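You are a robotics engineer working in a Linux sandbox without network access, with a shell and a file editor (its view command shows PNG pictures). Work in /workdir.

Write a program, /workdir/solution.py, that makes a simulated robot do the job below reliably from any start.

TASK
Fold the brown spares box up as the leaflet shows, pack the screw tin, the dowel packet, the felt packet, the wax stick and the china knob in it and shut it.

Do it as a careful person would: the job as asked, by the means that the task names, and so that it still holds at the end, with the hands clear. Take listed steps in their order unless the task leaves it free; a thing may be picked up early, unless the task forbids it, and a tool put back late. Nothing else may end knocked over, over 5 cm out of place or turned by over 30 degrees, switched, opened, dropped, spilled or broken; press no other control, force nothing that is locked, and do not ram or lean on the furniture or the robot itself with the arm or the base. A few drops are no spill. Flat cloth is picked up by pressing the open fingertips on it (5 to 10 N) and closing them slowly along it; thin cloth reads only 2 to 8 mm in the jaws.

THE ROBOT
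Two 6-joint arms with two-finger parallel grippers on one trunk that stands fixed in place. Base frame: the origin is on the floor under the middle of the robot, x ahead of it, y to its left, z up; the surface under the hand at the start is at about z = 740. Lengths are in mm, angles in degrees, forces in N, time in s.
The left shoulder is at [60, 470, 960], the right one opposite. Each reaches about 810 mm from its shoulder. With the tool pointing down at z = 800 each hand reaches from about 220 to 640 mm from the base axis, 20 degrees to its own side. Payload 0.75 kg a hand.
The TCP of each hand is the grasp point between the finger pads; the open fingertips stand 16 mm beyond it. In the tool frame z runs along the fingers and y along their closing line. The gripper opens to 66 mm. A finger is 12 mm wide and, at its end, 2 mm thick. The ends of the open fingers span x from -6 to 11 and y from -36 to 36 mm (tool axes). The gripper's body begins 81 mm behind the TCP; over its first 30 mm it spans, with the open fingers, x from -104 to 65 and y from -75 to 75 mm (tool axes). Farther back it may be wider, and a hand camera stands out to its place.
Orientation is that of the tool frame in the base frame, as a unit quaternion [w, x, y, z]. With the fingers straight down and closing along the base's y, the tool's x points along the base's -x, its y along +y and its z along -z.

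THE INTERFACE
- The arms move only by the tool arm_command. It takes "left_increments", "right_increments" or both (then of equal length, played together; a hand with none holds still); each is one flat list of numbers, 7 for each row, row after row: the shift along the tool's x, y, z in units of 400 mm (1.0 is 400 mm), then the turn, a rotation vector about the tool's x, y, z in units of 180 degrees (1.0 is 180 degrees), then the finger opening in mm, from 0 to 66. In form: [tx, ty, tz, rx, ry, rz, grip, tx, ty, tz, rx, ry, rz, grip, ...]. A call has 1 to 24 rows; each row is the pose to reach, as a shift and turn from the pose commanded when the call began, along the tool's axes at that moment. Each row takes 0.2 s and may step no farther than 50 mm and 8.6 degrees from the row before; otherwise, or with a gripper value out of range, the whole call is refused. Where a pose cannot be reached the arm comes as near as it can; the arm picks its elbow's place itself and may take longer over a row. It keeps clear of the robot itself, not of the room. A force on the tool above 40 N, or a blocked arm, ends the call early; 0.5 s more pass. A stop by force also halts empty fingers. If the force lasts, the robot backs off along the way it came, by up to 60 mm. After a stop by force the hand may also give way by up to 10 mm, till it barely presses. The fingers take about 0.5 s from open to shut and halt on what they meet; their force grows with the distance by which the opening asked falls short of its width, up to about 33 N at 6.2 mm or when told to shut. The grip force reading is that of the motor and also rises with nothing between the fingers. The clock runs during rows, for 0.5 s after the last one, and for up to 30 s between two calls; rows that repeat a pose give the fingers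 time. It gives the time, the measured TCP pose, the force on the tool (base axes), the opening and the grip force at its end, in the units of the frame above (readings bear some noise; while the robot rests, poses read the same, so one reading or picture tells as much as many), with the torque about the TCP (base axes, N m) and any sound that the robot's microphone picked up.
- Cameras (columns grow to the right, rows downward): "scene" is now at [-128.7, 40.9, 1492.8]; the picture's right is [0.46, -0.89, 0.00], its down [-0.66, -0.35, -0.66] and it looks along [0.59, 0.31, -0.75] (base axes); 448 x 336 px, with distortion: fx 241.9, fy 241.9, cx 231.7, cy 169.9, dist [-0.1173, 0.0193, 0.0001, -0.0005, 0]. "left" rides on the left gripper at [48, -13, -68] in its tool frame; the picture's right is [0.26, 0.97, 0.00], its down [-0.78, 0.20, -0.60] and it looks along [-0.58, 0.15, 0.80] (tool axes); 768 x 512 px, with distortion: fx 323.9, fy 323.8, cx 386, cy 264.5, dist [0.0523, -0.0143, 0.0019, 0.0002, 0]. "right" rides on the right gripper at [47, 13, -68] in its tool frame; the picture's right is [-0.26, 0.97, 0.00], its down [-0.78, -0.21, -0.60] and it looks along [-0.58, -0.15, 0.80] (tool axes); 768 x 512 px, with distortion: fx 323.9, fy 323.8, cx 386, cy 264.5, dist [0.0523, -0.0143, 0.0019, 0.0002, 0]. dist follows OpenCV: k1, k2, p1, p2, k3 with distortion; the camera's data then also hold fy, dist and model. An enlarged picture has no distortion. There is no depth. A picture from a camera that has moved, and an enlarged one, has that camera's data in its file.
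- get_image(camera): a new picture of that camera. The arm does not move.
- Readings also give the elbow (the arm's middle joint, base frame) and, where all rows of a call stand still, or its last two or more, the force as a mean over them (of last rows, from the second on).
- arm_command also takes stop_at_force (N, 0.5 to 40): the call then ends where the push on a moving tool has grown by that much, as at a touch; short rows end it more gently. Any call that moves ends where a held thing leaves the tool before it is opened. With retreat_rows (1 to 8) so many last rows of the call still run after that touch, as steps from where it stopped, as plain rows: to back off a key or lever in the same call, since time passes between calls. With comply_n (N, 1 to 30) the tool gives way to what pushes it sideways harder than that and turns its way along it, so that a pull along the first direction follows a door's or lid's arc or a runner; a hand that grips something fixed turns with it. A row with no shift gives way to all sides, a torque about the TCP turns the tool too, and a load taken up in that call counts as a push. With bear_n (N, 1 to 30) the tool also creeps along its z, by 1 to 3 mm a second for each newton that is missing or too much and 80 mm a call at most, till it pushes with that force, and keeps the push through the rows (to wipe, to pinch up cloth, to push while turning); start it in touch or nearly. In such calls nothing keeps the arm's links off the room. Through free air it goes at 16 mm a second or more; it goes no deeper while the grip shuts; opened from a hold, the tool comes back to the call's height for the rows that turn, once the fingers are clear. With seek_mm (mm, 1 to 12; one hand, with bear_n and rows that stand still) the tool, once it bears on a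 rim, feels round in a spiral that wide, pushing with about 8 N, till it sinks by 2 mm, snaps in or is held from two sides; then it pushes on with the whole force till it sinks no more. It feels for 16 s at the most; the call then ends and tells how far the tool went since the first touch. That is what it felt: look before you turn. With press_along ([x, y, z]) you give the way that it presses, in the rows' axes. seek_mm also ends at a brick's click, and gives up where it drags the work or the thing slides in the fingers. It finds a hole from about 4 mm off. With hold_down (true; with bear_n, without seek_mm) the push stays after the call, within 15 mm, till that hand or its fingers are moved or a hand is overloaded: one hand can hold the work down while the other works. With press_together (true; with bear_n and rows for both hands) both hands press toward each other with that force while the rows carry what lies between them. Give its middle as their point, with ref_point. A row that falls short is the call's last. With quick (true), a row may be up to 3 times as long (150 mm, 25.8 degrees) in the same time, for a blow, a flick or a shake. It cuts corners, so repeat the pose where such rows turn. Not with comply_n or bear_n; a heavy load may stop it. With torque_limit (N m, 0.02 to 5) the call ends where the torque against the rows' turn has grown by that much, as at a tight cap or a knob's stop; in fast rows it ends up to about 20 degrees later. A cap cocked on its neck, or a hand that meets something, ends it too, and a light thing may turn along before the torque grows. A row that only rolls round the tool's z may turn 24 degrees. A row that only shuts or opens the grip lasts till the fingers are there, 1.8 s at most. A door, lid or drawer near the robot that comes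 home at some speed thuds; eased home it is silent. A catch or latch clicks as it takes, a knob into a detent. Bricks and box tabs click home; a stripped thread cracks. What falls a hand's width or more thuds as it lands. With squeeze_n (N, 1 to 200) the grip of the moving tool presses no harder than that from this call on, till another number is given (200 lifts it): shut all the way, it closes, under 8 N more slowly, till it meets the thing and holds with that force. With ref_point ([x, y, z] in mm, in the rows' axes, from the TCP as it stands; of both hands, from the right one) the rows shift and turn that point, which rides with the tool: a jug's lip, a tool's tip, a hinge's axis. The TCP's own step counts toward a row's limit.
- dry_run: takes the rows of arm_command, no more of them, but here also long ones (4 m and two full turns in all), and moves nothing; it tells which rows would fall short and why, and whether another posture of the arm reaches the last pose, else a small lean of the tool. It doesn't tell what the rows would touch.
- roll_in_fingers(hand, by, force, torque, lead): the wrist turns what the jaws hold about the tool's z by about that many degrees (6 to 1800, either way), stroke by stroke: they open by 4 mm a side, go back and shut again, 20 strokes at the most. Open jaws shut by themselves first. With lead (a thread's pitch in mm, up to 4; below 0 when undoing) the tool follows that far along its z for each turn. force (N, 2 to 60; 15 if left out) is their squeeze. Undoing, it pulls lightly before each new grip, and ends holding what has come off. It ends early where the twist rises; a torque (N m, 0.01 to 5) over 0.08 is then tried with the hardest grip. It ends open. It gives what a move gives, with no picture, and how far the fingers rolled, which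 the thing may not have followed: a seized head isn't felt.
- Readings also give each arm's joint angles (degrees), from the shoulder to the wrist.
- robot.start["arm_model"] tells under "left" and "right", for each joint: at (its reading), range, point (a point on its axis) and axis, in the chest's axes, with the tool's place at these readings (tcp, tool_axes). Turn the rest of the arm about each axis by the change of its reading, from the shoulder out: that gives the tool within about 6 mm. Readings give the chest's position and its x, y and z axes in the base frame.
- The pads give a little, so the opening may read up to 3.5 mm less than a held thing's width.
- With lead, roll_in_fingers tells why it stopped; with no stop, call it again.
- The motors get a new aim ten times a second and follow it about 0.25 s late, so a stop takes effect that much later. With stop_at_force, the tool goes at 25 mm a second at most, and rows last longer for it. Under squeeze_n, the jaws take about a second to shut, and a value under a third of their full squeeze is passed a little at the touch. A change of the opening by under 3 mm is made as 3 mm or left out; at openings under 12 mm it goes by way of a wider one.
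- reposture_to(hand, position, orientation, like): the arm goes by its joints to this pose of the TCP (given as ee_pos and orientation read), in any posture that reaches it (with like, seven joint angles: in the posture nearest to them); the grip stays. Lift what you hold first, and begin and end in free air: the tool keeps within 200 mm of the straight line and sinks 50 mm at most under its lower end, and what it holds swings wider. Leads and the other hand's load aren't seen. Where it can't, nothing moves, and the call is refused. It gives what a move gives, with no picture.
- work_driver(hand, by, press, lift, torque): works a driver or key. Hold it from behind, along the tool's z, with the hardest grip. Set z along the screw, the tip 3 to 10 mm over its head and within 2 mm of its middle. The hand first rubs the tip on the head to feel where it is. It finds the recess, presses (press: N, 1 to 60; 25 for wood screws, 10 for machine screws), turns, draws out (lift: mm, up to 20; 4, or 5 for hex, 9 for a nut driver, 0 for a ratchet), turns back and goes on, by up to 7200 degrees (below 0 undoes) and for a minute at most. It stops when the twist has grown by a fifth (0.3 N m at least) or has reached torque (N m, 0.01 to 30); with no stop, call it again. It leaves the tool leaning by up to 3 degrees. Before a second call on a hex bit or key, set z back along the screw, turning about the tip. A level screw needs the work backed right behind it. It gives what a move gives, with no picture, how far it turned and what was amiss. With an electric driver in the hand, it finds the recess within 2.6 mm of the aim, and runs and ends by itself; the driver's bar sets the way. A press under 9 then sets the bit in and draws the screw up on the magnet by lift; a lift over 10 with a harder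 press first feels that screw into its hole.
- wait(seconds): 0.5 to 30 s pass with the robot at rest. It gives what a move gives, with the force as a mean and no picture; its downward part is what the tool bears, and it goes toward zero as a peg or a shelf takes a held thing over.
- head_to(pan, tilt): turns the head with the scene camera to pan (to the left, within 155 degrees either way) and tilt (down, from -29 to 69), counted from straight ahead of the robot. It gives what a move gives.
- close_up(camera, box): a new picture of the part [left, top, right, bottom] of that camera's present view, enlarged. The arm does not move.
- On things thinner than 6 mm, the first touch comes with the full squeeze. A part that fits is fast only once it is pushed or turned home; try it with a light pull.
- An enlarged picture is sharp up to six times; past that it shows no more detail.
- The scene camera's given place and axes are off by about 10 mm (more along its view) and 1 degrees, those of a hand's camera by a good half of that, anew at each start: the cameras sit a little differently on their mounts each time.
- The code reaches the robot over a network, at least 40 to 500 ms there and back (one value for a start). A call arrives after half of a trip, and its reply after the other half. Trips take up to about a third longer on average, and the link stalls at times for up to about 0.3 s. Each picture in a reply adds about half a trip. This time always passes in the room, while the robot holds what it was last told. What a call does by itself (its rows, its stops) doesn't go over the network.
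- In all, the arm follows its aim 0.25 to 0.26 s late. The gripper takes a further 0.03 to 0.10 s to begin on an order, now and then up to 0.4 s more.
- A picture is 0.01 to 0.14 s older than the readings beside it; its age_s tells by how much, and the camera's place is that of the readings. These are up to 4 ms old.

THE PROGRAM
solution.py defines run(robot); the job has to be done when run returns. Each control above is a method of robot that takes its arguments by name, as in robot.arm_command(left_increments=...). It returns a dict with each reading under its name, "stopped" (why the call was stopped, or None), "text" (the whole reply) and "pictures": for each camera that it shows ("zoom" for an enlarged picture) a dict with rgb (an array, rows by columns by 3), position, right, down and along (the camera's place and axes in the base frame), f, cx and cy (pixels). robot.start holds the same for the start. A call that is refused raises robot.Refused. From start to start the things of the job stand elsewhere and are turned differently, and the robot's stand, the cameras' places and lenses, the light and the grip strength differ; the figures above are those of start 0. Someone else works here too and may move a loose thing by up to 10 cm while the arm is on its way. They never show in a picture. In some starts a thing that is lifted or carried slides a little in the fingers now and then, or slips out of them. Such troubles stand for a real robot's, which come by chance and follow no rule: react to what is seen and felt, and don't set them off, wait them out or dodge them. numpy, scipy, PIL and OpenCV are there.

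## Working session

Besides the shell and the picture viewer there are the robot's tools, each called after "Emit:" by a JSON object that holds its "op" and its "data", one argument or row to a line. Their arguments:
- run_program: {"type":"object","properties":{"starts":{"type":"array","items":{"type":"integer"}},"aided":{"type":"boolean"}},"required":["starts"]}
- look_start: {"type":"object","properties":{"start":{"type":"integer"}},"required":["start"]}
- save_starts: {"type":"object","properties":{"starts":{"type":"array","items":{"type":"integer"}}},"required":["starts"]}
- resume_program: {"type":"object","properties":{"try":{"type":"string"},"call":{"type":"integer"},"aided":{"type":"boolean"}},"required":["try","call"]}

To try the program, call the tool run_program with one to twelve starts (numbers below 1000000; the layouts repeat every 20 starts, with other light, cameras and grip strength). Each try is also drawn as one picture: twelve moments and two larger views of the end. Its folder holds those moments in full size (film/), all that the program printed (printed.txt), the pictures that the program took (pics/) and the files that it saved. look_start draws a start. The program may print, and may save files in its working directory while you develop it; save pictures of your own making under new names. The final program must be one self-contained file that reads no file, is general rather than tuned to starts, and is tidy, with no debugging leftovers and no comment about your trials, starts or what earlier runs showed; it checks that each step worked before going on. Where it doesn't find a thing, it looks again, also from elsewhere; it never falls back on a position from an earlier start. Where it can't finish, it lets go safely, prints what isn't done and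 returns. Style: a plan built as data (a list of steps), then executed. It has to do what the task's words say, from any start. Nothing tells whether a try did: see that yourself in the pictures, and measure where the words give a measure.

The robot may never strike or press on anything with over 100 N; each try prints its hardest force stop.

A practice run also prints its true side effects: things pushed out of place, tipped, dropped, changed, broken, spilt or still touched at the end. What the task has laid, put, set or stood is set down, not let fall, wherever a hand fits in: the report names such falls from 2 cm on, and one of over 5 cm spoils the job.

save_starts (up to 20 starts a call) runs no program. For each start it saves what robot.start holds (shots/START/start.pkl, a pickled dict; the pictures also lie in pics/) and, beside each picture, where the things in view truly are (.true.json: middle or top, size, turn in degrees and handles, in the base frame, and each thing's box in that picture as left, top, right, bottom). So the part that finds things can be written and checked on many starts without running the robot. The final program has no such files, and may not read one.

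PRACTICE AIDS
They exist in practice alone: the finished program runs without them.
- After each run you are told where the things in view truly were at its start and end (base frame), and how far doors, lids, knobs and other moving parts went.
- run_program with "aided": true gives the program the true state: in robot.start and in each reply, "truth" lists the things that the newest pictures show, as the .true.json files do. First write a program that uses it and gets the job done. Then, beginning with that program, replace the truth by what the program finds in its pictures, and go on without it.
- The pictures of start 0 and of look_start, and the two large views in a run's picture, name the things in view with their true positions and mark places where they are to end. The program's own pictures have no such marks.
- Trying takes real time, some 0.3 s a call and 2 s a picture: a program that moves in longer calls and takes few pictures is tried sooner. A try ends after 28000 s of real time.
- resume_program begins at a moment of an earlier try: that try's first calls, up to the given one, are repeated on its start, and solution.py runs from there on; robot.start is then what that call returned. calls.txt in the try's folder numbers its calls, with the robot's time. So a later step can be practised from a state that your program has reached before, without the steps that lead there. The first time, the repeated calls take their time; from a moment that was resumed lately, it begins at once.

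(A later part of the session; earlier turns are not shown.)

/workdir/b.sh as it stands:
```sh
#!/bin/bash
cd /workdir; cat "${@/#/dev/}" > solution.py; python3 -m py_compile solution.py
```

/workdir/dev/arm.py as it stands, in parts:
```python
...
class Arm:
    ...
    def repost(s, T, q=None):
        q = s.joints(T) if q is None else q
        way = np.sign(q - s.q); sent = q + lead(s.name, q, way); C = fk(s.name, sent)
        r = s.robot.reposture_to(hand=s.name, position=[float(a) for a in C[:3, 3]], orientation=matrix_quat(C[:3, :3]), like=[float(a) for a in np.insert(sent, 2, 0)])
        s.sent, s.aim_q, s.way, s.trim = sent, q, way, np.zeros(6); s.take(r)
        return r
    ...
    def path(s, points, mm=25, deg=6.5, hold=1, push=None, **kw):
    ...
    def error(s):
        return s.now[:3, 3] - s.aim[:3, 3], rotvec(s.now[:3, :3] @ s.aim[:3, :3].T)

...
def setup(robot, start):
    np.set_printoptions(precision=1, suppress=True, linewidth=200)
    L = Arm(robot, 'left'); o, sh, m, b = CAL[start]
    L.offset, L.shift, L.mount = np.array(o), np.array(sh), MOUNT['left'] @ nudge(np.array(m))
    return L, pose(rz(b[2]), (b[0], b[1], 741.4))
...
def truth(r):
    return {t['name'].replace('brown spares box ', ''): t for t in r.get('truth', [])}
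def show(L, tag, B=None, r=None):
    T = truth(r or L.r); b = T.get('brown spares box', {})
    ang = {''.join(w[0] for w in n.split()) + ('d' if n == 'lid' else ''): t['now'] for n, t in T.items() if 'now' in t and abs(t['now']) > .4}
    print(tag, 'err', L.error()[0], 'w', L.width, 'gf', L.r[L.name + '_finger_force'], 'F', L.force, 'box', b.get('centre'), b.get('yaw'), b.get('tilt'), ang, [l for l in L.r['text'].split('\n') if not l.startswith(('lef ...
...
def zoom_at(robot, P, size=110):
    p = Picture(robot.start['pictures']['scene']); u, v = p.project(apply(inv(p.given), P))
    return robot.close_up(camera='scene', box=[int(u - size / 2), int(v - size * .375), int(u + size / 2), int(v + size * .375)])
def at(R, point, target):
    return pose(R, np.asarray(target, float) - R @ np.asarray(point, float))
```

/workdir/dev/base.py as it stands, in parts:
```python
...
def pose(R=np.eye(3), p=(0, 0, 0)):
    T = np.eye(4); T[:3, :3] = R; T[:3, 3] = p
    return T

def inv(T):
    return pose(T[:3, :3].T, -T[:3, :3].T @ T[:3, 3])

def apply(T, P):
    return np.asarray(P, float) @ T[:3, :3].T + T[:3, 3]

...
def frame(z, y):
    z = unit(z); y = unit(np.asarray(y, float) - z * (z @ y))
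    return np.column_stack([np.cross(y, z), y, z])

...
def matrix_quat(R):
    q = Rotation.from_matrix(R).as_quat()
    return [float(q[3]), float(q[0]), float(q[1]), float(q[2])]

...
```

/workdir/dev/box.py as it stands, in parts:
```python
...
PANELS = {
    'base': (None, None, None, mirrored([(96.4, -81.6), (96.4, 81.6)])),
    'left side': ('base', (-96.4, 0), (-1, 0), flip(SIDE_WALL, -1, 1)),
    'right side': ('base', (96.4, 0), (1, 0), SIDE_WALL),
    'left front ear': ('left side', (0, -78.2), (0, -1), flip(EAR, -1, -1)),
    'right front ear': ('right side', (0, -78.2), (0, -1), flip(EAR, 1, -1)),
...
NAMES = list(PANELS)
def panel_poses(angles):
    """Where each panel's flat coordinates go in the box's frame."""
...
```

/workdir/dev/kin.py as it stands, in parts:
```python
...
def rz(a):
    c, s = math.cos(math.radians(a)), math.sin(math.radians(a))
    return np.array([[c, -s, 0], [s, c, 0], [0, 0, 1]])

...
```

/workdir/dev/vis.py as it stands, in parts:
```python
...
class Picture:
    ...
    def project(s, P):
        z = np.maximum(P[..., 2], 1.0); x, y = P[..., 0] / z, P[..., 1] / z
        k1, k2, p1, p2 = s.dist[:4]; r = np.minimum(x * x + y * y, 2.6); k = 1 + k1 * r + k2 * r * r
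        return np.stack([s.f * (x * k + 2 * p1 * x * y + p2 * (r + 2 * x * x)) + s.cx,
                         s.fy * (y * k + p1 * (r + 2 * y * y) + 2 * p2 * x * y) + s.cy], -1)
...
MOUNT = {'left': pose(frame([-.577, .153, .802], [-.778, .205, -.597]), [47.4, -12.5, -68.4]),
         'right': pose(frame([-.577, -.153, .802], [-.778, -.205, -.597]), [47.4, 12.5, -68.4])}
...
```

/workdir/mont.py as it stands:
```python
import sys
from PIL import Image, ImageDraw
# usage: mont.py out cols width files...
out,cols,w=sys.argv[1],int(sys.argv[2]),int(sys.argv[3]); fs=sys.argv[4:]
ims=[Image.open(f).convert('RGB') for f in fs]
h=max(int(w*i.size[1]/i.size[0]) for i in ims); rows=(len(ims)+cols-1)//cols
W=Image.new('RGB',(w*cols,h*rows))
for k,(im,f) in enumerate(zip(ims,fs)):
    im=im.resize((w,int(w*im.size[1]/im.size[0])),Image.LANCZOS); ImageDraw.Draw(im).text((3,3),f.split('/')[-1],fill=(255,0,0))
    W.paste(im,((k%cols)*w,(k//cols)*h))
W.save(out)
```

Emit:
{"op": "run_program", "data": {
  "starts": [1],
  "aided": true
}}

```text
start 1: the program ran to its end; ended at 86 s after 32 calls; force stops 0; side effects: none; picture: runs/022_start1/film.png
truly, at the start (base frame, mm): brown spares box middle [451.0, 396.0, 741.0], turned 6.0 degrees; screw tin middle [453.0, 96.0, 753.0], turned -96.0 degrees; brown spares box inside top [451.0, 397.0, 743.0], turned 6.0 degrees; dowel packet middle [359.0, 80.0, 753.0], turned -90.0 degrees; felt packet middle [442.0, 12.0, 752.0], turned -104.0 degrees; wax stick middle [347.0, -35.0, 752.0], turned -101.0 degrees; china knob middle [437.0, -66.0, 756.0], turned -96.0 degrees; flat grey tray middle [399.0, 18.0, 745.0], turned -96.0 degrees; brown spares box inner wall middle [469.0, 226.0, 741.0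], turned to -0.0 degrees (shut 90.0, open 0.0); brown spares box left front ear middle [339.0, 276.0, 741.0], turned to -0.0 degrees (shut 90.0, open 0.0); brown spares box wall top middle [466.0, 256.0, 741.0], turned to -0.0 degrees (shut 90.0, open 0.0); brown spares box left side middle [328.0, 383.0, 741.0], turned to 0.0 degrees (shut 90.0, open 0.0); brown spares box front wall middle [463.0, 287.0, 741.0], turned to -0.0 degrees (shut 90.0, open 0.0); brown spares box left back ear middle [317.0, 490.0, 741.0], turned to 0.0 degrees (shut 90.0, open 0.0)
truly, at the end (base frame, mm): brown spares box middle [547.0, 406.0, 742.0], turned 6.0 degrees; screw tin middle [453.0, 96.0, 753.0], turned -96.0 degrees; brown spares box inside top [547.0, 408.0, 743.0], turned 6.0 degrees; dowel packet middle [359.0, 80.0, 753.0], turned -90.0 degrees; felt packet middle [442.0, 12.0, 752.0], turned -104.0 degrees; wax stick middle [347.0, -35.0, 752.0], turned -101.0 degrees; china knob middle [437.0, -66.0, 756.0], turned -96.0 degrees; brown spares box left side middle [424.0, 394.0, 746.0], turned to 9.8 degrees (shut 90.0, open 0.0); brown spares box left front ear middle [435.0, 287.0, 746.0], turned to 0.2 degrees (shut 90.0, open 0.0); brown spares box left back ear middle [413.0, 501.0, 746.0], turned to 0.1 degrees (shut 90.0, open 0.0); brown spares box front wall middle [558.0, 297.0, 742.0], turned to 0.1 degrees (shut 90.0, open 0.0); brown spares box back wall middle [536.0, 515.0, 742.0], turned to 0.0 degrees (shut 90.0, open 0.0); brown spares box wall top middle [561.0, 266.0, 742.0], turned to -0.0 degrees (shut 90.0, open 0.0); brown spares box left lid wing middle [413.0, 610.0, 742.0], turned to 0.8 degrees (shut 90.0, open 0.0); brown spares box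 inner wall middle [564.0, 236.0, 742.0], turned to -0.0 degrees (shut 90.0, open 0.0); flat grey tray middle [399.0, 18.0, 745.0], turned -96.0 degrees
truly, parts that move: brown spares box inner wall turns from 90 (shut) to 0 (open) degrees: -0 at the start, -0 to -0 on the way, -0 at the end; brown spares box left front ear turns from 90 (shut) to 0 (open) degrees: -0 at the start, -0 to 0.2 on the way, 0.2 at the end; brown spares box wall top turns from 90 (shut) to 0 (open) degrees: -0 at the start, -0 to -0 on the way, -0 at the end; brown spares box left side turns from 90 (shut) to 0 (open) degrees: 0 at the start, 0 to 51.2 on the way, 9.8 at the end; brown spares box front wall turns from 90 (shut) to 0 (open) degrees: -0 at the start, -0 to 0.7 on the way, 0.1 at the end; brown spares box left back ear turns from 90 (shut) to 0 (open) degrees: 0 at the start, 0 to 0.1 on the way, 0.1 at the end; brown spares box back wall turns from 90 (shut) to 0 (open) degrees: -0 at the start, -0 to 1 on the way, 0 at the end; brown spares box left lid wing turns from 90 (shut) to 0 (open) degrees: 0 at the start, 0 to 0.8 on the way, 0.8 at the end
0 0 {} 
25 err [-2.1  0.8 -0.1] w 58.8 gf 8.0 F [-5.4 -0.6 23.1] box [451.0, 395.0, 741.0] 6.0 0 {'ls': 23.9} 
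55 err [-4.6  0.2 -0.9] w 53.0 gf 4.7 F [-8.1  0.2 17.9] box [452.0, 395.0, 741.0] 6.0 0 {'ls': 51.2} 
STOPPED stopped in row 2 (left hand): the held thing left the tool; the commanded pose is now the measured one
b60 50 err [0. 0. 0.] w 0.0 gf 1.9 F [ 0.6 -0.6 -0.7] box [447.0, 396.0, 742.0] 6.0 0 {'ls': 21.5} ['stopped in row 2 (left hand): the held thing left the tool; the commanded pose is now the measured one']
b65 42 err [-2.   2.1 -5.4] w 0.0 gf 2.4 F [2.3 0.7 0.1] box [447.0, 395.0, 742.0] 6.0 0 {'ls': 13.7} 
b70 31 err [-3.7  1.  -2.3] w 0.0 gf 1.6 F [-1.2  1.4  6.6] box [448.0, 395.0, 742.0] 6.0 0 {'ls': 7.2} 
b80 14 err [-3.4  0.3 -0.4] w 0.0 gf 1.8 F [-3.7  0.4 12.9] box [455.0, 401.0, 747.0] 9.0 3 {'ls': 3.4, 'bw': 1.0, 'fw': 0.7, 'llw': 0.7} 
b90 3 err [-5.1 -0.4  0.3] w 0.0 gf 2.5 F [-3.7  0.5  8.6] box [459.0, 401.0, 746.0] 9.0 3 {'ls': 2.9, 'bw': 0.8, 'fw': 0.7, 'llw': 0.7} 
open err [ 5.5 -0.6  6.2] w 59.5 gf 0.1 F [ 3.  -0.4 -0.8] box [434.0, 387.0, 742.0] 4.0 0 {'ls': 9.7, 'llw': 0.7} 
90 err [-4.6  2.   1.1] w 3.1 gf 0.8 F [-3.   0.2  2.6] box [459.0, 396.0, 742.0] 7.0 0 {'ls': 1.7, 'llw': 0.8} 
110 err [ 1.5 -0.1  3.8] w 0.0 gf 16.2 F [-2.8 -0.6  1.6] box [462.0, 396.0, 742.0] 7.0 0 {'ls': 10.3, 'llw': 0.8} 
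open err [5.2 0.  5.7] w 59.5 gf 0.0 F [ 2.2 -0.6 -1.4] box [470.0, 398.0, 742.0] 8.0 0 {'ls': 10.7, 'llw': 0.8} 
90 err [-5.6  2.   1. ] w 3.1 gf 1.3 F [-4.4 -0.5  2.2] box [509.0, 403.0, 742.0] 8.0 0 {'ls': 1.0, 'llw': 0.8} 
130 err [3.3 0.3 4.6] w 0.0 gf 16.6 F [-3.3  0.4  2.5] box [510.0, 403.0, 742.0] 8.0 0 {'ls': 8.9, 'llw': 0.8} 
open err [ 4.4 -0.7  5.7] w 60.2 gf 0.1 F [ 2.3 -1.  -2.3] box [514.0, 403.0, 742.0] 7.0 0 {'ls': 10.1, 'llw': 0.8} 
90 err [-4.7  2.   0.9] w 3.1 gf 0.4 F [-4.  -0.2  2.1] box [543.0, 406.0, 742.0] 6.0 0 {'ls': 1.1, 'llw': 0.8} 
130 err [2.7 0.6 3.4] w 0.0 gf 16.3 F [-3.9  0.2  1.9] box [543.0, 406.0, 742.0] 6.0 0 {'ls': 9.8, 'llw': 0.8} 
130 err [2.7 0.6 3.4] w 0.0 gf 16.2 F [-3.9  0.2  1.9] box [543.0, 406.0, 742.0] 6.0 0 {'ls': 9.8, 'llw': 0.8} 
open err [ 4.6 -0.3  6.7] w 59.8 gf 0.1 F [ 2.3 -1.1 -1.9] box [547.0, 406.0, 742.0] 6.0 0 {'ls': 9.8, 'llw': 0.8} 
up err [ 3.6 -1.1  7.8] w 59.8 gf 0.0 F [-0.2  0.4 -1.7] box [547.0, 406.0, 742.0] 6.0 0 {'ls': 9.8, 'llw': 0.8} 
wait err [ 3.6 -1.1  7.8] w 59.8 gf 0.0 F [-0.2  0.4 -1.7] box [547.0, 406.0, 742.0] 6.0 0 {'ls': 9.8, 'llw': 0.8}
```

```bash
cd /workdir && cat > dev/e1.py <<'EOF'
def cs(a): return math.cos(math.radians(a)), math.sin(math.radians(a))
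def boxpose(r):
    T=truth(r); b=T['brown spares box']; ys=[]
    return pose(rz(b['yaw']),(*b['centre'][:2],741.4))
def run(robot):
    L,B=setup(robot,1)
    o=-X; h=np.array([-96.4,0,0.0]); Lf=55.3
    def P(b,rel,d,up=0,w=None,g=None):
        p=np.array([-d,1.5]); cb,sb=cs(b); E=Lf*np.array([cb,sb])+1.5*np.array([sb,-cb])
        v=E-p; a=math.degrees(math.atan2(v[1],v[0]))-rel
        ca,sa=cs(a); et=(E-p)@[-sa,ca]
        if w is None: w=max(3,(E-p)@[ca,sa]-.098*max(et,0))
        R=frame(-Z*ca+o*sa,o)
        return B@at(R,(3.3,-w/2,16),h-o*d+Z*(1.5+up)),(w if g is None else g)
    def rel0(b,d):
        cb,sb=cs(b); v=Lf*np.array([cb,sb])+1.5*np.array([sb,-cb])-[-d,1.5]; return math.degrees(math.atan2(v[1],v[0]))+2.2
    L.repost(P(0,0,8,up=60)[0]); b0=0
    for k,(d,wait) in enumerate(((8,0),(5,0),(4,0),(4,0))):
        r=rel0(b0,d); w0=min(66,P(b0,r,d)[1]+6)
        L.path([P(b0,r,d,up=10,w=w0)])
        L.path([P(b0,r,d,w=w0)],mm=3)
        L.path([P(b0,r,d,g=0)],hold=4,squeeze_n=6,push=-Z*12)
        L.path([P(b0+b,r,d,g=0) for b in (2,4)],hold=0,push=-Z*24,squeeze_n=6)
        L.path([P(b0+b,r,d,g=0) for b in range(7,26,3)],hold=0,push=-Z*24,squeeze_n=9); show(L,'25')
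        L.path([P(b0+b,r,d,g=0) for b in range(28,53,3)],hold=0,push=-Z*14,squeeze_n=6); show(L,'52')
        if k==2: zoom_at(robot,apply(B,h),120)
        w=L.width
        L.path([P(b0+52-20*f,r,d,w=w+(66-w)*min(1,2*f),up=8*f) for f in np.linspace(.1,1,8)],hold=1,squeeze_n=200)
        L.path([P(0,0,d,w=66,up=50)],hold=1); show(L,'up')
        B=boxpose(L.r); b0=truth(L.r)['left side']['now']
    L.r=robot.wait(seconds=20); show(L,'wait')
EOF
./b.sh base.py kin.py vis.py box.py arm.py e1.py
```

```text
(no output)
```

Emit:
{"op": "run_program", "data": {
  "starts": [1],
  "aided": true
}}

```text
start 1: the program ran to its end; ended at 84 s after 35 calls; force stops 0; side effects: none; picture: runs/023_start1/film.png
truly, at the start (base frame, mm): brown spares box middle [451.0, 396.0, 741.0], turned 6.0 degrees; screw tin middle [453.0, 96.0, 753.0], turned -96.0 degrees; brown spares box inside top [451.0, 397.0, 743.0], turned 6.0 degrees; dowel packet middle [359.0, 80.0, 753.0], turned -90.0 degrees; felt packet middle [442.0, 12.0, 752.0], turned -104.0 degrees; wax stick middle [347.0, -35.0, 752.0], turned -101.0 degrees; china knob middle [437.0, -66.0, 756.0], turned -96.0 degrees; flat grey tray middle [399.0, 18.0, 745.0], turned -96.0 degrees; brown spares box inner wall middle [469.0, 226.0, 741.0], turned to -0.0 degrees (shut 90.0, open 0.0); brown spares box left front ear middle [339.0, 276.0, 741.0], turned to -0.0 degrees (shut 90.0, open 0.0); brown spares box wall top middle [466.0, 256.0, 741.0], turned to -0.0 degrees (shut 90.0, open 0.0); brown spares box left side middle [328.0, 383.0, 741.0], turned to 0.0 degrees (shut 90.0, open 0.0); brown spares box front wall middle [463.0, 287.0, 741.0], turned to -0.0 degrees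 (shut 90.0, open 0.0); brown spares box left back ear middle [317.0, 490.0, 741.0], turned to 0.0 degrees (shut 90.0, open 0.0)
truly, at the end (base frame, mm): brown spares box middle [466.0, 393.0, 742.0], turned 5.0 degrees; screw tin middle [453.0, 96.0, 753.0], turned -96.0 degrees; brown spares box inside top [466.0, 394.0, 743.0], turned 5.0 degrees; dowel packet middle [359.0, 80.0, 753.0], turned -90.0 degrees; felt packet middle [442.0, 12.0, 752.0], turned -104.0 degrees; wax stick middle [347.0, -35.0, 752.0], turned -101.0 degrees; china knob middle [437.0, -66.0, 756.0], turned -96.0 degrees; brown spares box left side middle [358.0, 383.0, 766.0], turned to 64.6 degrees (shut 90.0, open 0.0); brown spares box left back ear middle [349.0, 490.0, 766.0], turned to 0.0 degrees (shut 90.0, open 0.0); brown spares box left front ear middle [368.0, 276.0, 766.0], turned to 0.0 degrees (shut 90.0, open 0.0); brown spares box back wall middle [457.0, 501.0, 742.0], turned to -0.0 degrees (shut 90.0, open 0.0); brown spares box front wall middle [476.0, 284.0, 742.0], turned to 0.0 degrees (shut 90.0, open 0.0); brown spares box wall top middle [479.0, 253.0, 742.0], turned to -0.0 degrees (shut 90.0, open 0.0); brown spares box left lid wing middle [334.0, 599.0, 742.0], turned to 0.1 degrees (shut 90.0, open 0.0); brown spares box inner wall middle [481.0, 223.0, 742.0], turned to -0.0 degrees (shut 90.0, open 0.0); brown spares box lid middle [448.0, 605.0, 741.0], turned to 0.0 degrees (shut 90.0, open 0.0)
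truly, parts that move: brown spares box inner wall turns from 90 (shut) to 0 (open) degrees: -0 at the start, -0 to -0 on the way, -0 at the end; brown spares box left front ear turns from 90 (shut) to 0 (open) degrees: -0 at the start, -0 to -0 on the way, 0 at the end; brown spares box wall top turns from 90 (shut) to 0 (open) degrees: -0 at the start, -0 to -0 on the way, -0 at the end; brown spares box left side turns from 90 (shut) to 0 (open) degrees: 0 at the start, 0 to 125.8 on the way, 64.6 at the end; brown spares box front wall turns from 90 (shut) to 0 (open) degrees: -0 at the start, -0 to 0.1 on the way, 0 at the end; brown spares box left back ear turns from 90 (shut) to 0 (open) degrees: 0 at the start, 0 to 0 on the way, 0 at the end; brown spares box back wall turns from 90 (shut) to 0 (open) degrees: -0 at the start, -0 to -0 on the way, -0 at the end; brown spares box left lid wing turns from 90 (shut) to 0 (open) degrees: 0 at the start, 0 to 0.1 on the way, 0.1 at the end
25 err [-1.   0.7  0.2] w 61.5 gf 7.3 F [-5.8 -0.3 22.3] box [451.0, 396.0, 741.0] 6.0 0 {'ls': 25.0} 
52 err [-2.5  0.1  0. ] w 55.8 gf 4.3 F [-5.5  0.6 16.8] box [451.0, 396.0, 741.0] 6.0 0 {'ls': 51.2} 
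up err [ 0.3  0.3 -0.5] w 65.6 gf 0.0 F [ 2.6 -0.2 -0.2] box [456.0, 396.0, 742.0] 6.0 0 {'ls': 22.6} 
25 err [-0.8  1.7  0.3] w 51.3 gf 7.5 F [-3.7  0.3 21.1] box [455.0, 396.0, 741.0] 6.0 0 {'ls': 48.6} 
52 err [-2.4  1.2  0.1] w 46.2 gf 5.0 F [-7.   0.5 18.5] box [455.0, 396.0, 741.0] 6.0 0 {'ls': 76.1} 
up err [ 0.9 -0.1 -0.6] w 64.9 gf 0.1 F [ 3.   0.1 -1.3] box [461.0, 396.0, 742.0] 6.0 0 {'ls': 35.8} 
25 err [ 2.2  1.6 -2.8] w 25.8 gf 5.5 F [ 2.   0.  15.4] box [459.0, 395.0, 741.0] 6.0 0 {'ls': 79.5} 
52 err [-2.5  2.3 -7.8] w 16.0 gf 3.2 F [-2.8  0.1  2.5] box [452.0, 395.0, 741.0] 6.0 0 {'ls': 117.6} 
up err [0.9 0.4 0.5] w 65.6 gf 0.1 F [ 2.3 -0.1 -1.1] box [459.0, 395.0, 742.0] 6.0 0 {'ls': 58.6} 
25 err [-0.3  2.  -3.8] w 3.1 gf 9.9 F [ 0.7 -0.7 15.1] box [451.0, 394.0, 741.0] 6.0 0 {'ls': 106.9} 
52 err [-1.8  2.3 -5.2] w 9.2 gf 6.1 F [-5.1  1.3  6.7] box [455.0, 394.0, 741.0] 5.0 0 {'ls': 125.8} 
up err [1.7 0.7 0.5] w 66.0 gf 0.0 F [ 1.7 -1.  -1.5] box [466.0, 393.0, 742.0] 5.0 0 {'ls': 64.6} 
wait err [1.7 0.7 0.5] w 66.0 gf 0.0 F [ 1.7 -1.  -1.5] box [466.0, 393.0, 742.0] 5.0 0 {'ls': 64.6}
```

```bash
cd /workdir && cat > dev/aid.py <<'EOF'

def cs(a): return math.cos(math.radians(a)), math.sin(math.radians(a))
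ANG = {n: 0.0 for n in NAMES}
def true_state(r):
    T = truth(r)
    for n, t in T.items():
        if n in ANG and 'now' in t: ANG[n] = t['now']
    PP = panel_poses(ANG); A = []; W = []
    if 'brown spares box' in T: A.append((0, 0, 0)); W.append(T['brown spares box']['centre'])
    for n, t in T.items():
        if n in ANG and 'pivot' in t:
            par, a, way, poly = PANELS[n]; poly = np.array(poly); c = (poly.min(0) + poly.max(0)) / 2
            if par == 'base' or n in ('wall top', 'inner wall', 'lid', 'lid flap'):
                A.append(apply(PP[n], (a[0], 0, 0) if way[0] else (0, a[1], 0))); W.append(t['pivot'])
    A, W = np.array(A, float)[:, :2], np.array(W, float)[:, :2]
    a, w = A - A.mean(0), W - W.mean(0)
    yaw = math.degrees(math.atan2((a[:, 0] * w[:, 1] - a[:, 1] * w[:, 0]).sum(), (a * w).sum())) if len(A) > 1 else T['brown spares box']['yaw']
    R = rz(yaw); p = W.mean(0) - R[:2, :2] @ A.mean(0)
    return pose(R, (*p, 741.5)), dict(ANG)
SHORT = {n: ''.join(w[0] for w in n.split()) + ('d' if n == 'lid' else '') for n in NAMES}
def show(L, tag, r=None):
    r = r or L.r; B, A = true_state(r); b = truth(r).get('brown spares box', {})
    extra = [l for l in L.r['text'].split('\n') if not l.startswith(('left_', 'right_', 'time_s', 'chest', 'head pan', 'left joints allow', 'right joints allow', 'stops so'))]
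    print(tag, 'e', L.error()[0].round().astype(int), 'w%.0f g%.0f' % (L.width, L.r[L.name + '_finger_force']), 'F', L.force.round().astype(int),
          'B %.0f %.0f %.0f' % (B[0, 3], B[1, 3], math.degrees(math.atan2(B[1, 0], B[0, 0]))), 't%s' % b['tilt'] if b.get('tilt') else '',
          ' '.join('%s=%.0f' % (SHORT[n], a) for n, a in A.items() if abs(a) > 1.5 and SHOWN.get(n) != round(a)), extra or '')
    SHOWN.update({n: round(a) for n, a in A.items()})
SHOWN = {}
EOF
cat > dev/fold.py <<'EOF'

class Crease:
    """The upright plane across a level hinge: s runs outward from the hinge, z up."""
    def __init__(c, B, point, out, length, turn):
        c.B, c.h, c.o, c.length, c.turn = B, np.array([*point, 0.0]), np.array([*out, 0.0]), length, turn
    def on(c, b, r=None, side=1.5):
        cb, sb = cs(b)
        return (c.length if r is None else r) * np.array([cb, sb]) + side * np.array([sb, -cb])
    def tool(c, lean, w, tip, finger, back=0.0):
        """Pose with the inner (-1) or outer (1) fingertip at tip, leaning inward by lean."""
        ca, sa = cs(lean); R = frame(-Z * ca + c.o * sa, c.o * c.turn)
        return c.B @ at(R, (3.3, finger * c.turn * w / 2, 16 - back), c.h + c.o * tip[0] + Z * tip[1])

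def lift(L, c, b0, d, by=52):
    p = np.array([-d, 1.5]); v = c.on(b0) - p; rel = math.degrees(math.atan2(v[1], v[0])) + 2.2
    def P(b, up=0, w=None, g=None):
        v = c.on(b) - p; a = math.degrees(math.atan2(v[1], v[0])) - rel; ca, sa = cs(a)
        if w is None: w = v @ [ca, sa] - .098 * max(v @ [-sa, ca], 0)
        return c.tool(a, w, p + [0, up], -1), (w if g is None else g)
    w0 = min(66, P(b0)[1] + 6)
    L.path([P(b0, up=12, w=w0)])
    L.path([P(b0, w=w0)], mm=3)
    L.path([P(b0, g=0)], hold=4, squeeze_n=6, push=-Z * 12)
    L.path([P(b0 + b, g=0) for b in (2, 4)], hold=0, push=-Z * 24, squeeze_n=6)
    L.path([P(b0 + b, g=0) for b in range(7, 26, 3)], hold=0, push=-Z * 24, squeeze_n=9)
    L.path([P(b0 + b, g=0) for b in np.linspace(28, by, 9)], hold=0, push=-Z * 14, squeeze_n=6); show(L, 'lifted')
    w = L.width
    L.path([P(b0 + by - 25 * f, w=w + (66 - w) * min(1, 2 * f), up=8 * f) for f in np.linspace(.1, 1, 8)], hold=0, squeeze_n=200)
    L.path([(c.tool(0, 66, p + [0, 65], -1), 66)]); show(L, 'up')

def overbend(L, c, b0, depth=20, top=176, wait=0):
    a0 = max(b0 - 84, -12); r = c.length - depth
    def clasp(b, a, slack=0, up=0):
        w = max(3, depth * math.tan(math.radians(90 + a - b)) + 3 / cs(90 + a - b)[0])
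        return c.tool(a, w + 2 * slack, c.on(b) + np.array(cs(a)) * (slack - .098 * depth) + [0, up], 1, depth), w + 2 * slack
    L.path([clasp(b0, a0, 8, 30)]); L.path([clasp(b0, a0, 8)], mm=8)
    L.path([clasp(b0, a0, 3)] + [clasp(b, a0) for b in np.linspace(b0, 84 + a0, 6)], hold=0); show(L, 'clasp')
    L.path([(clasp(84 + a0, a0)[0], 0)], hold=2, squeeze_n=25); show(L, 'clasp')
    L.path([(clasp(84 + a, a)[0], 0) for a in np.linspace(a0, 48, 12)], push=-Z * 3); show(L, 'leant')
    L.path([(c.tool(48 - 48 * f, 3 + 40 * f, c.on(135 + 12 * f, r), 1), 3 + 40 * f) for f in np.linspace(.1, 1, 10)], squeeze_n=200, push=-Z * 8); show(L, 'upright')
    for b in (160, top):
        L.path([(c.tool(0, 43, c.on(b, r), 1), 43)], mm=4, push=-Z * 12); show(L, f'press{b}')
    if wait: L.r = L.robot.wait(seconds=wait)
    L.path([(c.tool(max(0, (150 - b) * .3), 60, c.on(b, r + (top - b) * .15), 1), 60) for b in np.linspace(top, 80, 12)], hold=0); show(L, 'back')
    L.path([(c.tool(0, 60, (25, 75), 1), 60)]); show(L, 'up')
EOF
cat > dev/e1.py <<'EOF'
def run(robot):
    L,B=setup(robot,1)
    def C():
        B,A=true_state(L.r); return Crease(B,(-96.4,0),(-1,0),55.3,1),A['left side']
    c,b=C(); L.repost(c.tool(0,66,(-8,60),-1))
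    lift(L,*C(),8); lift(L,*C(),5)
    overbend(L,*C())
    overbend(L,*C(),wait=15)
EOF
./b.sh base.py kin.py vis.py box.py arm.py aid.py fold.py e1.py
```

```text
(no output)
```

Emit:
{"op": "run_program", "data": {
  "starts": [1],
  "aided": true
}}

```text
start 1: the program ran to its end; ended at 88 s after 38 calls; force stops 0; side effects: none; picture: runs/024_start1/film.png
truly, at the start (base frame, mm): brown spares box middle [451.0, 396.0, 741.0], turned 6.0 degrees; screw tin middle [453.0, 96.0, 753.0], turned -96.0 degrees; brown spares box inside top [451.0, 397.0, 743.0], turned 6.0 degrees; dowel packet middle [359.0, 80.0, 753.0], turned -90.0 degrees; felt packet middle [442.0, 12.0, 752.0], turned -104.0 degrees; wax stick middle [347.0, -35.0, 752.0], turned -101.0 degrees; china knob middle [437.0, -66.0, 756.0], turned -96.0 degrees; flat grey tray middle [399.0, 18.0, 745.0], turned -96.0 degrees; brown spares box inner wall middle [469.0, 226.0, 741.0], turned to -0.0 degrees (shut 90.0, open 0.0); brown spares box left front ear middle [339.0, 276.0, 741.0], turned to -0.0 degrees (shut 90.0, open 0.0); brown spares box wall top middle [466.0, 256.0, 741.0], turned to -0.0 degrees (shut 90.0, open 0.0); brown spares box left side middle [328.0, 383.0, 741.0], turned to 0.0 degrees (shut 90.0, open 0.0); brown spares box front wall middle [463.0, 287.0, 741.0], turned to -0.0 degrees (shut 90.0, open 0.0); brown spares box left back ear middle [317.0, 490.0, 741.0], turned to 0.0 degrees (shut 90.0, open 0.0)
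truly, at the end (base frame, mm): brown spares box middle [560.0, 414.0, 742.0], turned 6.0 degrees; screw tin middle [453.0, 96.0, 753.0], turned -96.0 degrees; brown spares box inside top [560.0, 416.0, 743.0], turned 6.0 degrees; dowel packet middle [359.0, 80.0, 753.0], turned -90.0 degrees; felt packet middle [442.0, 12.0, 752.0], turned -104.0 degrees; wax stick middle [347.0, -35.0, 752.0], turned -101.0 degrees; china knob middle [437.0, -66.0, 756.0], turned -96.0 degrees; brown spares box left side middle [451.0, 404.0, 766.0], turned to 61.7 degrees (shut 90.0, open 0.0); brown spares box left back ear middle [441.0, 511.0, 766.0], turned to -0.0 degrees (shut 90.0, open 0.0); brown spares box left front ear middle [462.0, 296.0, 766.0], turned to 0.0 degrees (shut 90.0, open 0.0); brown spares box back wall middle [549.0, 523.0, 741.0], turned to -0.0 degrees (shut 90.0, open 0.0); brown spares box front wall middle [571.0, 306.0, 742.0], turned to 0.0 degrees (shut 90.0, open 0.0); brown spares box wall top middle [574.0, 275.0, 742.0], turned to -0.0 degrees (shut 90.0, open 0.0); brown spares box left lid wing middle [426.0, 619.0, 742.0], turned to 0.1 degrees (shut 90.0, open 0.0); brown spares box inner wall middle [577.0, 245.0, 742.0], turned to 0.0 degrees (shut 90.0, open 0.0); flat grey tray middle [399.0, 18.0, 745.0], turned -96.0 degrees
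truly, parts that move: brown spares box inner wall turns from 90 (shut) to 0 (open) degrees: -0 at the start, -0 to -0 on the way, 0 at the end; brown spares box left front ear turns from 90 (shut) to 0 (open) degrees: -0 at the start, -0 to -0 on the way, 0 at the end; brown spares box wall top turns from 90 (shut) to 0 (open) degrees: -0 at the start, -0 to -0 on the way, -0 at the end; brown spares box left side turns from 90 (shut) to 0 (open) degrees: 0 at the start, 0 to 120.2 on the way, 61.7 at the end; brown spares box front wall turns from 90 (shut) to 0 (open) degrees: -0 at the start, -0 to -0 on the way, 0 at the end; brown spares box left back ear turns from 90 (shut) to 0 (open) degrees: 0 at the start, 0 to 0 on the way, -0 at the end; brown spares box back wall turns from 90 (shut) to 0 (open) degrees: -0 at the start, -0 to 0.1 on the way, -0 at the end; brown spares box left lid wing turns from 90 (shut) to 0 (open) degrees: 0 at the start, 0 to 0.1 on the way, 0.1 at the end
lifted e [-3 -1  0] w56 g5 F [-7 -1 17] B 451 396 6  ls=51 
up e [1 0 0] w66 g0 F [ 4 -1 -2] B 456 396 6  ls=22 
lifted e [-3  0  0] w46 g5 F [-8 -1 13] B 454 396 6  ls=75 
up e [1 1 0] w65 g0 F [ 4  0 -1] B 463 396 6  ls=35 
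STOPPED stopped in row 7 (left hand): the held thing left the tool; the commanded pose is now the measured one
clasp e [0 0 0] w6 g3 F [-1  2 -2] B 471 399 6 t1 ls=63 ['stopped in row 7 (left hand): the held thing left the tool; the commanded pose is now the measured one']
clasp e [3 0 2] w6 g4 F [-2  0  0] B 473 399 6 t1 ls=62 
leant e [ 5 -1  6] w6 g4 F [-2  1  5] B 477 399 7  ls=120 
upright e [-5  0 -9] w43 g0 F [ 3  0 -1] B 508 405 8  ls=67 
press160 e [-5  1 -4] w43 g1 F [-3  0  2] B 508 406 8  ls=70 
press176 e [-6  1 -2] w42 g0 F [-5  2  4] B 509 406 7  ls=69 
back e [ 3 -1  4] w60 g0 F [-3  0  0] B 512 408 6  ls=61 
up e [ 2 -1  5] w60 g0 F [ 2  0 -1] B 513 408 6   
clasp e [4 0 5] w5 g19 F [-3  1  6] B 536 411 6  ls=54 
clasp e [4 0 5] w5 g19 F [-4  1  6] B 536 411 6  ls=55 
leant e [11  0 21] w5 g20 F [ 4  1 20] B 536 411 6  ls=107 
upright e [ -6   1 -12] w44 g0 F [ 3 -1 -1] B 550 413 6  ls=74 
press160 e [-6  1 -5] w44 g0 F [-4  0  2] B 550 414 6  ls=76 
press176 e [-7  1 -2] w43 g0 F [-7  0  7] B 551 414 6   
back e [ 3 -1  5] w60 g0 F [-4  1  0] B 560 414 6  ls=62 
up e [3 0 6] w60 g0 F [ 3  0 -1] B 560 414 6
```

```bash
cd /workdir && cut -c1-110 runs/024_start1/calls.txt | head -24; ls runs/024_start1/film
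```

```text
1 2.0 s reposture_to
2 3.3 s arm_command
3 5.0 s arm_command
4 6.6 s arm_command
5 7.7 s arm_command
6 9.8 s arm_command
7 12.7 s arm_command
8 15.0 s arm_command
9 16.7 s arm_command
10 18.1 s arm_command
11 19.8 s arm_command
12 21.6 s arm_command
13 22.6 s arm_command
14 25.2 s arm_command
15 27.6 s arm_command
16 29.9 s arm_command
17 31.6 s arm_command
18 32.8 s arm_command
19 34.5 s arm_command
20 36.9 s arm_command
21 38.2 s arm_command
22 41.4 s arm_command
23 44.3 s arm_command
24 45.6 s arm_command
00_0s.png
01_7s.png
02_13s.png
03_18s.png
04_25s.png
05_32s.png
06_44s.png
07_50s.png
08_58s.png
09_65s.png
10_84s.png
11_88s.png
```

View /workdir/runs/024_start1/film.png

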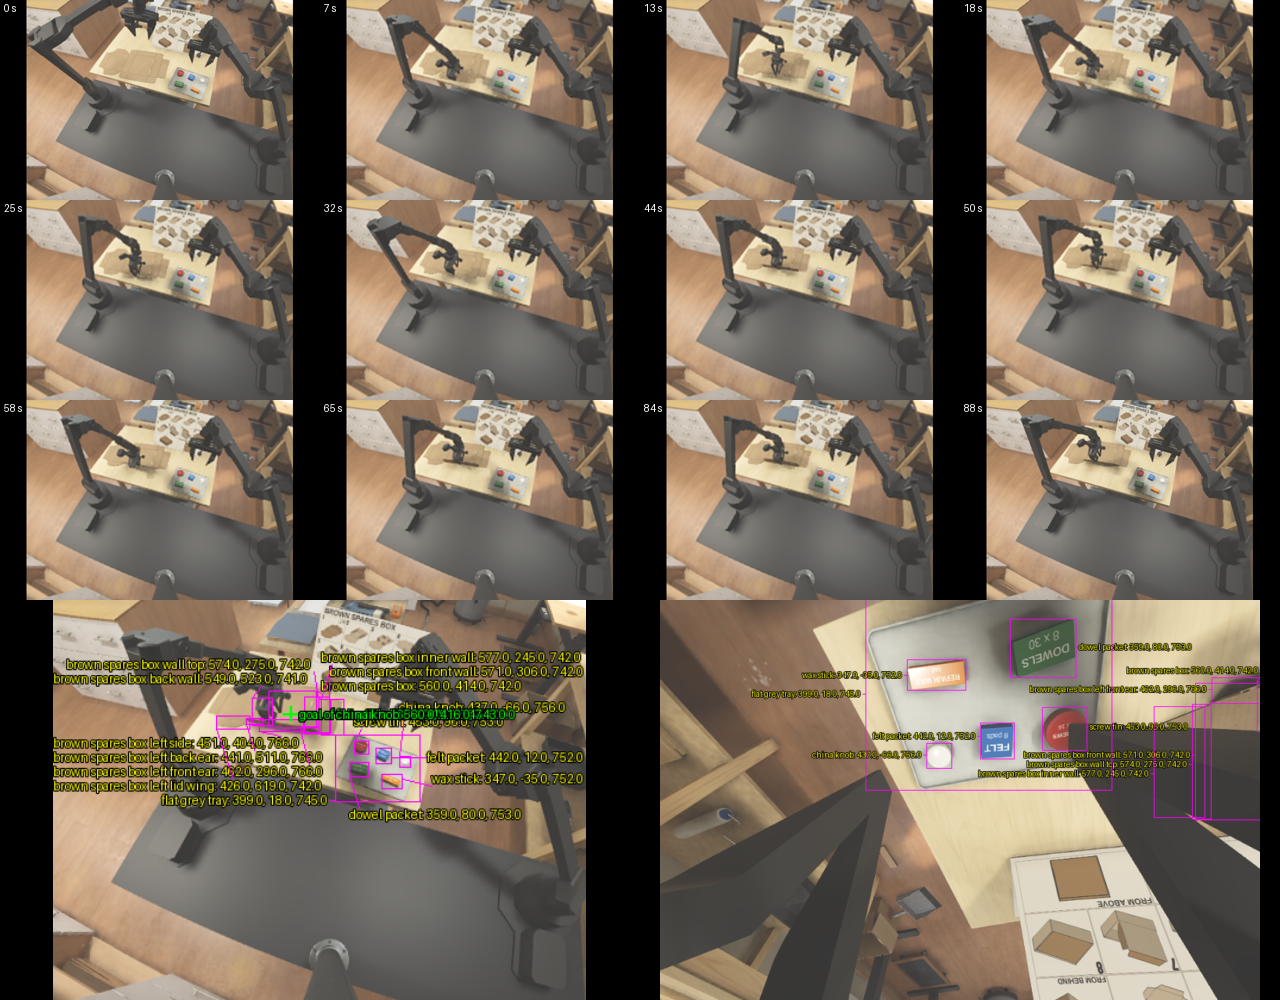

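```bash
cd /workdir && cat >> dev/aid.py <<'EOF'
WATCH = {}
def watch(robot, eye, target):
    C = pose(frame(np.array(target, float) - eye, -Z), eye); T = C @ inv(MOUNT['right'])
    robot.reposture_to(hand='right', position=[float(a) for a in T[:3, 3]], orientation=matrix_quat(T[:3, :3]))
    WATCH['pic'] = Picture(robot.get_image(camera='right')['pictures']['right']); WATCH['robot'] = robot
def look(P, mm=200):
    p = WATCH['pic']; Q = apply(inv(p.given), P); u, v = p.project(Q); s = mm * 324 / Q[2] / 2
    return WATCH['robot'].close_up(camera='right', box=[int(max(0, u - s)), int(max(0, v - s * .667)), int(min(767, u + s)), int(min(511, v + s * .667))])
def tip(L): return apply(L.now, (3.3, 0, 10))
EOF
cat > zm.sh <<'EOF'
#!/bin/bash
# montage of the zooms of the newest (or given) run
cd /workdir; d=${3:-$(ls -d runs/* | sort | tail -1)}; python3 mont.py v/m.png ${1:-3} ${2:-420} $(ls $d/pics/*zoom.png) && echo $d $(ls $d/pics/*zoom.png | wc -l)
EOF
chmod +x zm.sh
python3 - <<'EOF'
s=open('dev/fold.py').read()
s=s.replace("L.path([clasp(b0, a0, 8)], mm=8)","L.path([clasp(b0, a0, 8)], mm=8); look(tip(L),150)")
s=s.replace("""    L.path([clasp(b0, a0, 3)] + [clasp(b, a0) for b in np.linspace(b0, 84 + a0, 6)], hold=0); show(L, 'clasp')
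""","""    L.path([clasp(b0, a0, 0)], hold=0); show(L, 'clasp'); look(tip(L),150)
    L.path([clasp(b, a0) for b in np.linspace(b0, 62 + a0, 3)], hold=0); show(L, 'clasp'); look(tip(L),150)
""")
s=s.replace("squeeze_n=25); show(L, 'clasp')","squeeze_n=25); show(L, 'clasp'); look(tip(L),150)").replace("show(L, 'leant')","show(L, 'leant'); look(tip(L),150)").replace("show(L, 'upright')","show(L, 'upright'); look(tip(L),150)")
open('dev/fold.py','w').write(s)
EOF
cat > dev/e1.py <<'EOF'
def run(robot):
    L,B=setup(robot,1)
    watch(robot,np.array([385,70,840.]),(360,390,770)); robot.get_image(camera='scene')
    def C():
        B,A=true_state(L.r); return Crease(B,(-96.4,0),(-1,0),55.3,1),A['left side']
    L.r=robot.wait(seconds=.5)
    c,b=C(); L.repost(c.tool(0,66,(-8,70),-1))
    overbend(L,*C())
EOF
./b.sh base.py kin.py vis.py box.py arm.py aid.py fold.py e1.py
```

```text
(no output)
```

Emit:
{"op": "resume_program", "data": {
  "try": "024_start1",
  "call": 17,
  "aided": true
}}

```text
start 1: the program crashed; ended at 32 s after 1 calls; force stops 0; side effects: none; picture: runs/025_start1/film.png
truly, at the start (base frame, mm): brown spares box middle [451.0, 396.0, 741.0], turned 6.0 degrees; screw tin middle [453.0, 96.0, 753.0], turned -96.0 degrees; brown spares box inside top [451.0, 397.0, 743.0], turned 6.0 degrees; dowel packet middle [359.0, 80.0, 753.0], turned -90.0 degrees; felt packet middle [442.0, 12.0, 752.0], turned -104.0 degrees; wax stick middle [347.0, -35.0, 752.0], turned -101.0 degrees; china knob middle [437.0, -66.0, 756.0], turned -96.0 degrees; flat grey tray middle [399.0, 18.0, 745.0], turned -96.0 degrees; brown spares box inner wall middle [469.0, 226.0, 741.0], turned to -0.0 degrees (shut 90.0, open 0.0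); brown spares box left front ear middle [339.0, 276.0, 741.0], turned to -0.0 degrees (shut 90.0, open 0.0); brown spares box wall top middle [466.0, 256.0, 741.0], turned to -0.0 degrees (shut 90.0, open 0.0); brown spares box left side middle [328.0, 383.0, 741.0], turned to 0.0 degrees (shut 90.0, open 0.0); brown spares box front wall middle [463.0, 287.0, 741.0], turned to -0.0 degrees (shut 90.0, open 0.0); brown spares box left back ear middle [317.0, 490.0, 741.0], turned to 0.0 degrees (shut 90.0, open 0.0)
truly, at the end (base frame, mm): brown spares box middle [463.0, 396.0, 742.0], turned 6.0 degrees; screw tin middle [453.0, 96.0, 753.0], turned -96.0 degrees; brown spares box inside top [463.0, 398.0, 743.0], turned 6.0 degrees; dowel packet middle [359.0, 80.0, 753.0], turned -90.0 degrees; felt packet middle [442.0, 12.0, 752.0], turned -104.0 degrees; wax stick middle [347.0, -35.0, 752.0], turned -101.0 degrees; china knob middle [437.0, -66.0, 756.0], turned -96.0 degrees; brown spares box left side middle [345.0, 383.0, 757.0], turned to 35.0 degrees (shut 90.0, open 0.0); brown spares box left back ear middle [333.0, 490.0, 757.0], turned to 0.0 degrees (shut 90.0, open 0.0); brown spares box left front ear middle [356.0, 276.0, 757.0], turned to 0.0 degrees (shut 90.0, open 0.0); brown spares box back wall middle [451.0, 505.0, 741.0], turned to -0.0 degrees (shut 90.0, open 0.0); brown spares box front wall middle [475.0, 288.0, 742.0], turned to 0.0 degrees (shut 90.0, open 0.0); brown spares box wall top middle [478.0, 257.0, 742.0], turned to -0.0 degrees (shut 90.0, open 0.0); brown spares box left lid wing middle [327.0, 599.0, 742.0], turned to 0.1 degrees (shut 90.0, open 0.0); brown spares box inner wall middle [482.0, 227.0, 742.0],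 turned to -0.0 degrees (shut 90.0, open 0.0); brown spares box lid middle [440.0, 608.0, 741.0], turned to 0.0 degrees (shut 90.0, open 0.0)
truly, parts that move: brown spares box inner wall turns from 90 (shut) to 0 (open) degrees: -0 at the start, -0 to -0 on the way, -0 at the end; brown spares box left front ear turns from 90 (shut) to 0 (open) degrees: -0 at the start, -0 to -0 on the way, 0 at the end; brown spares box wall top turns from 90 (shut) to 0 (open) degrees: -0 at the start, -0 to -0 on the way, -0 at the end; brown spares box left side turns from 90 (shut) to 0 (open) degrees: 0 at the start, 0 to 75.3 on the way, 35 at the end; brown spares box front wall turns from 90 (shut) to 0 (open) degrees: -0 at the start, -0 to -0 on the way, 0 at the end; brown spares box left back ear turns from 90 (shut) to 0 (open) degrees: 0 at the start, 0 to 0 on the way, 0 at the end; brown spares box back wall turns from 90 (shut) to 0 (open) degrees: -0 at the start, -0 to -0 on the way, -0 at the end; brown spares box left lid wing turns from 90 (shut) to 0 (open) degrees: 0 at the start, 0 to 0.1 on the way, 0.1 at the end
Traceback (most recent call last):
  File "solution.py", line 443, in run
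    watch(robot,np.array([385,70,840.]),(360,390,770)); robot.get_image(camera='scene')
    ~~~~~^^^^^^^^^^^^^^^^^^^^^^^^^^^^^^^^^^^^^^^^^^^^^
  File "solution.py", line 389, in watch
    robot.reposture_to(hand='right', position=[float(a) for a in T[:3, 3]], orientation=matrix_quat(T[:3, :3]))
    ~~~~~~~~~~~~~~~~~~^^^^^^^^^^^^^^^^^^^^^^^^^^^^^^^^^^^^^^^^^^^^^^^^^^^^^^^^^^^^^^^^^^^^^^^^^^^^^^^^^^^^^^^^^
Refused: it found no way there; nothing moved
```

```bash
cd /workdir && ./zm.sh
```

```text
ls: cannot access 'runs/025_start1/pics/*zoom.png': No such file or directory
Traceback (most recent call last):
  File "/workdir/mont.py", line 6, in <module>
    h=max(int(w*i.size[1]/i.size[0]) for i in ims); rows=(len(ims)+cols-1)//cols
ValueError: max() iterable argument is empty
```

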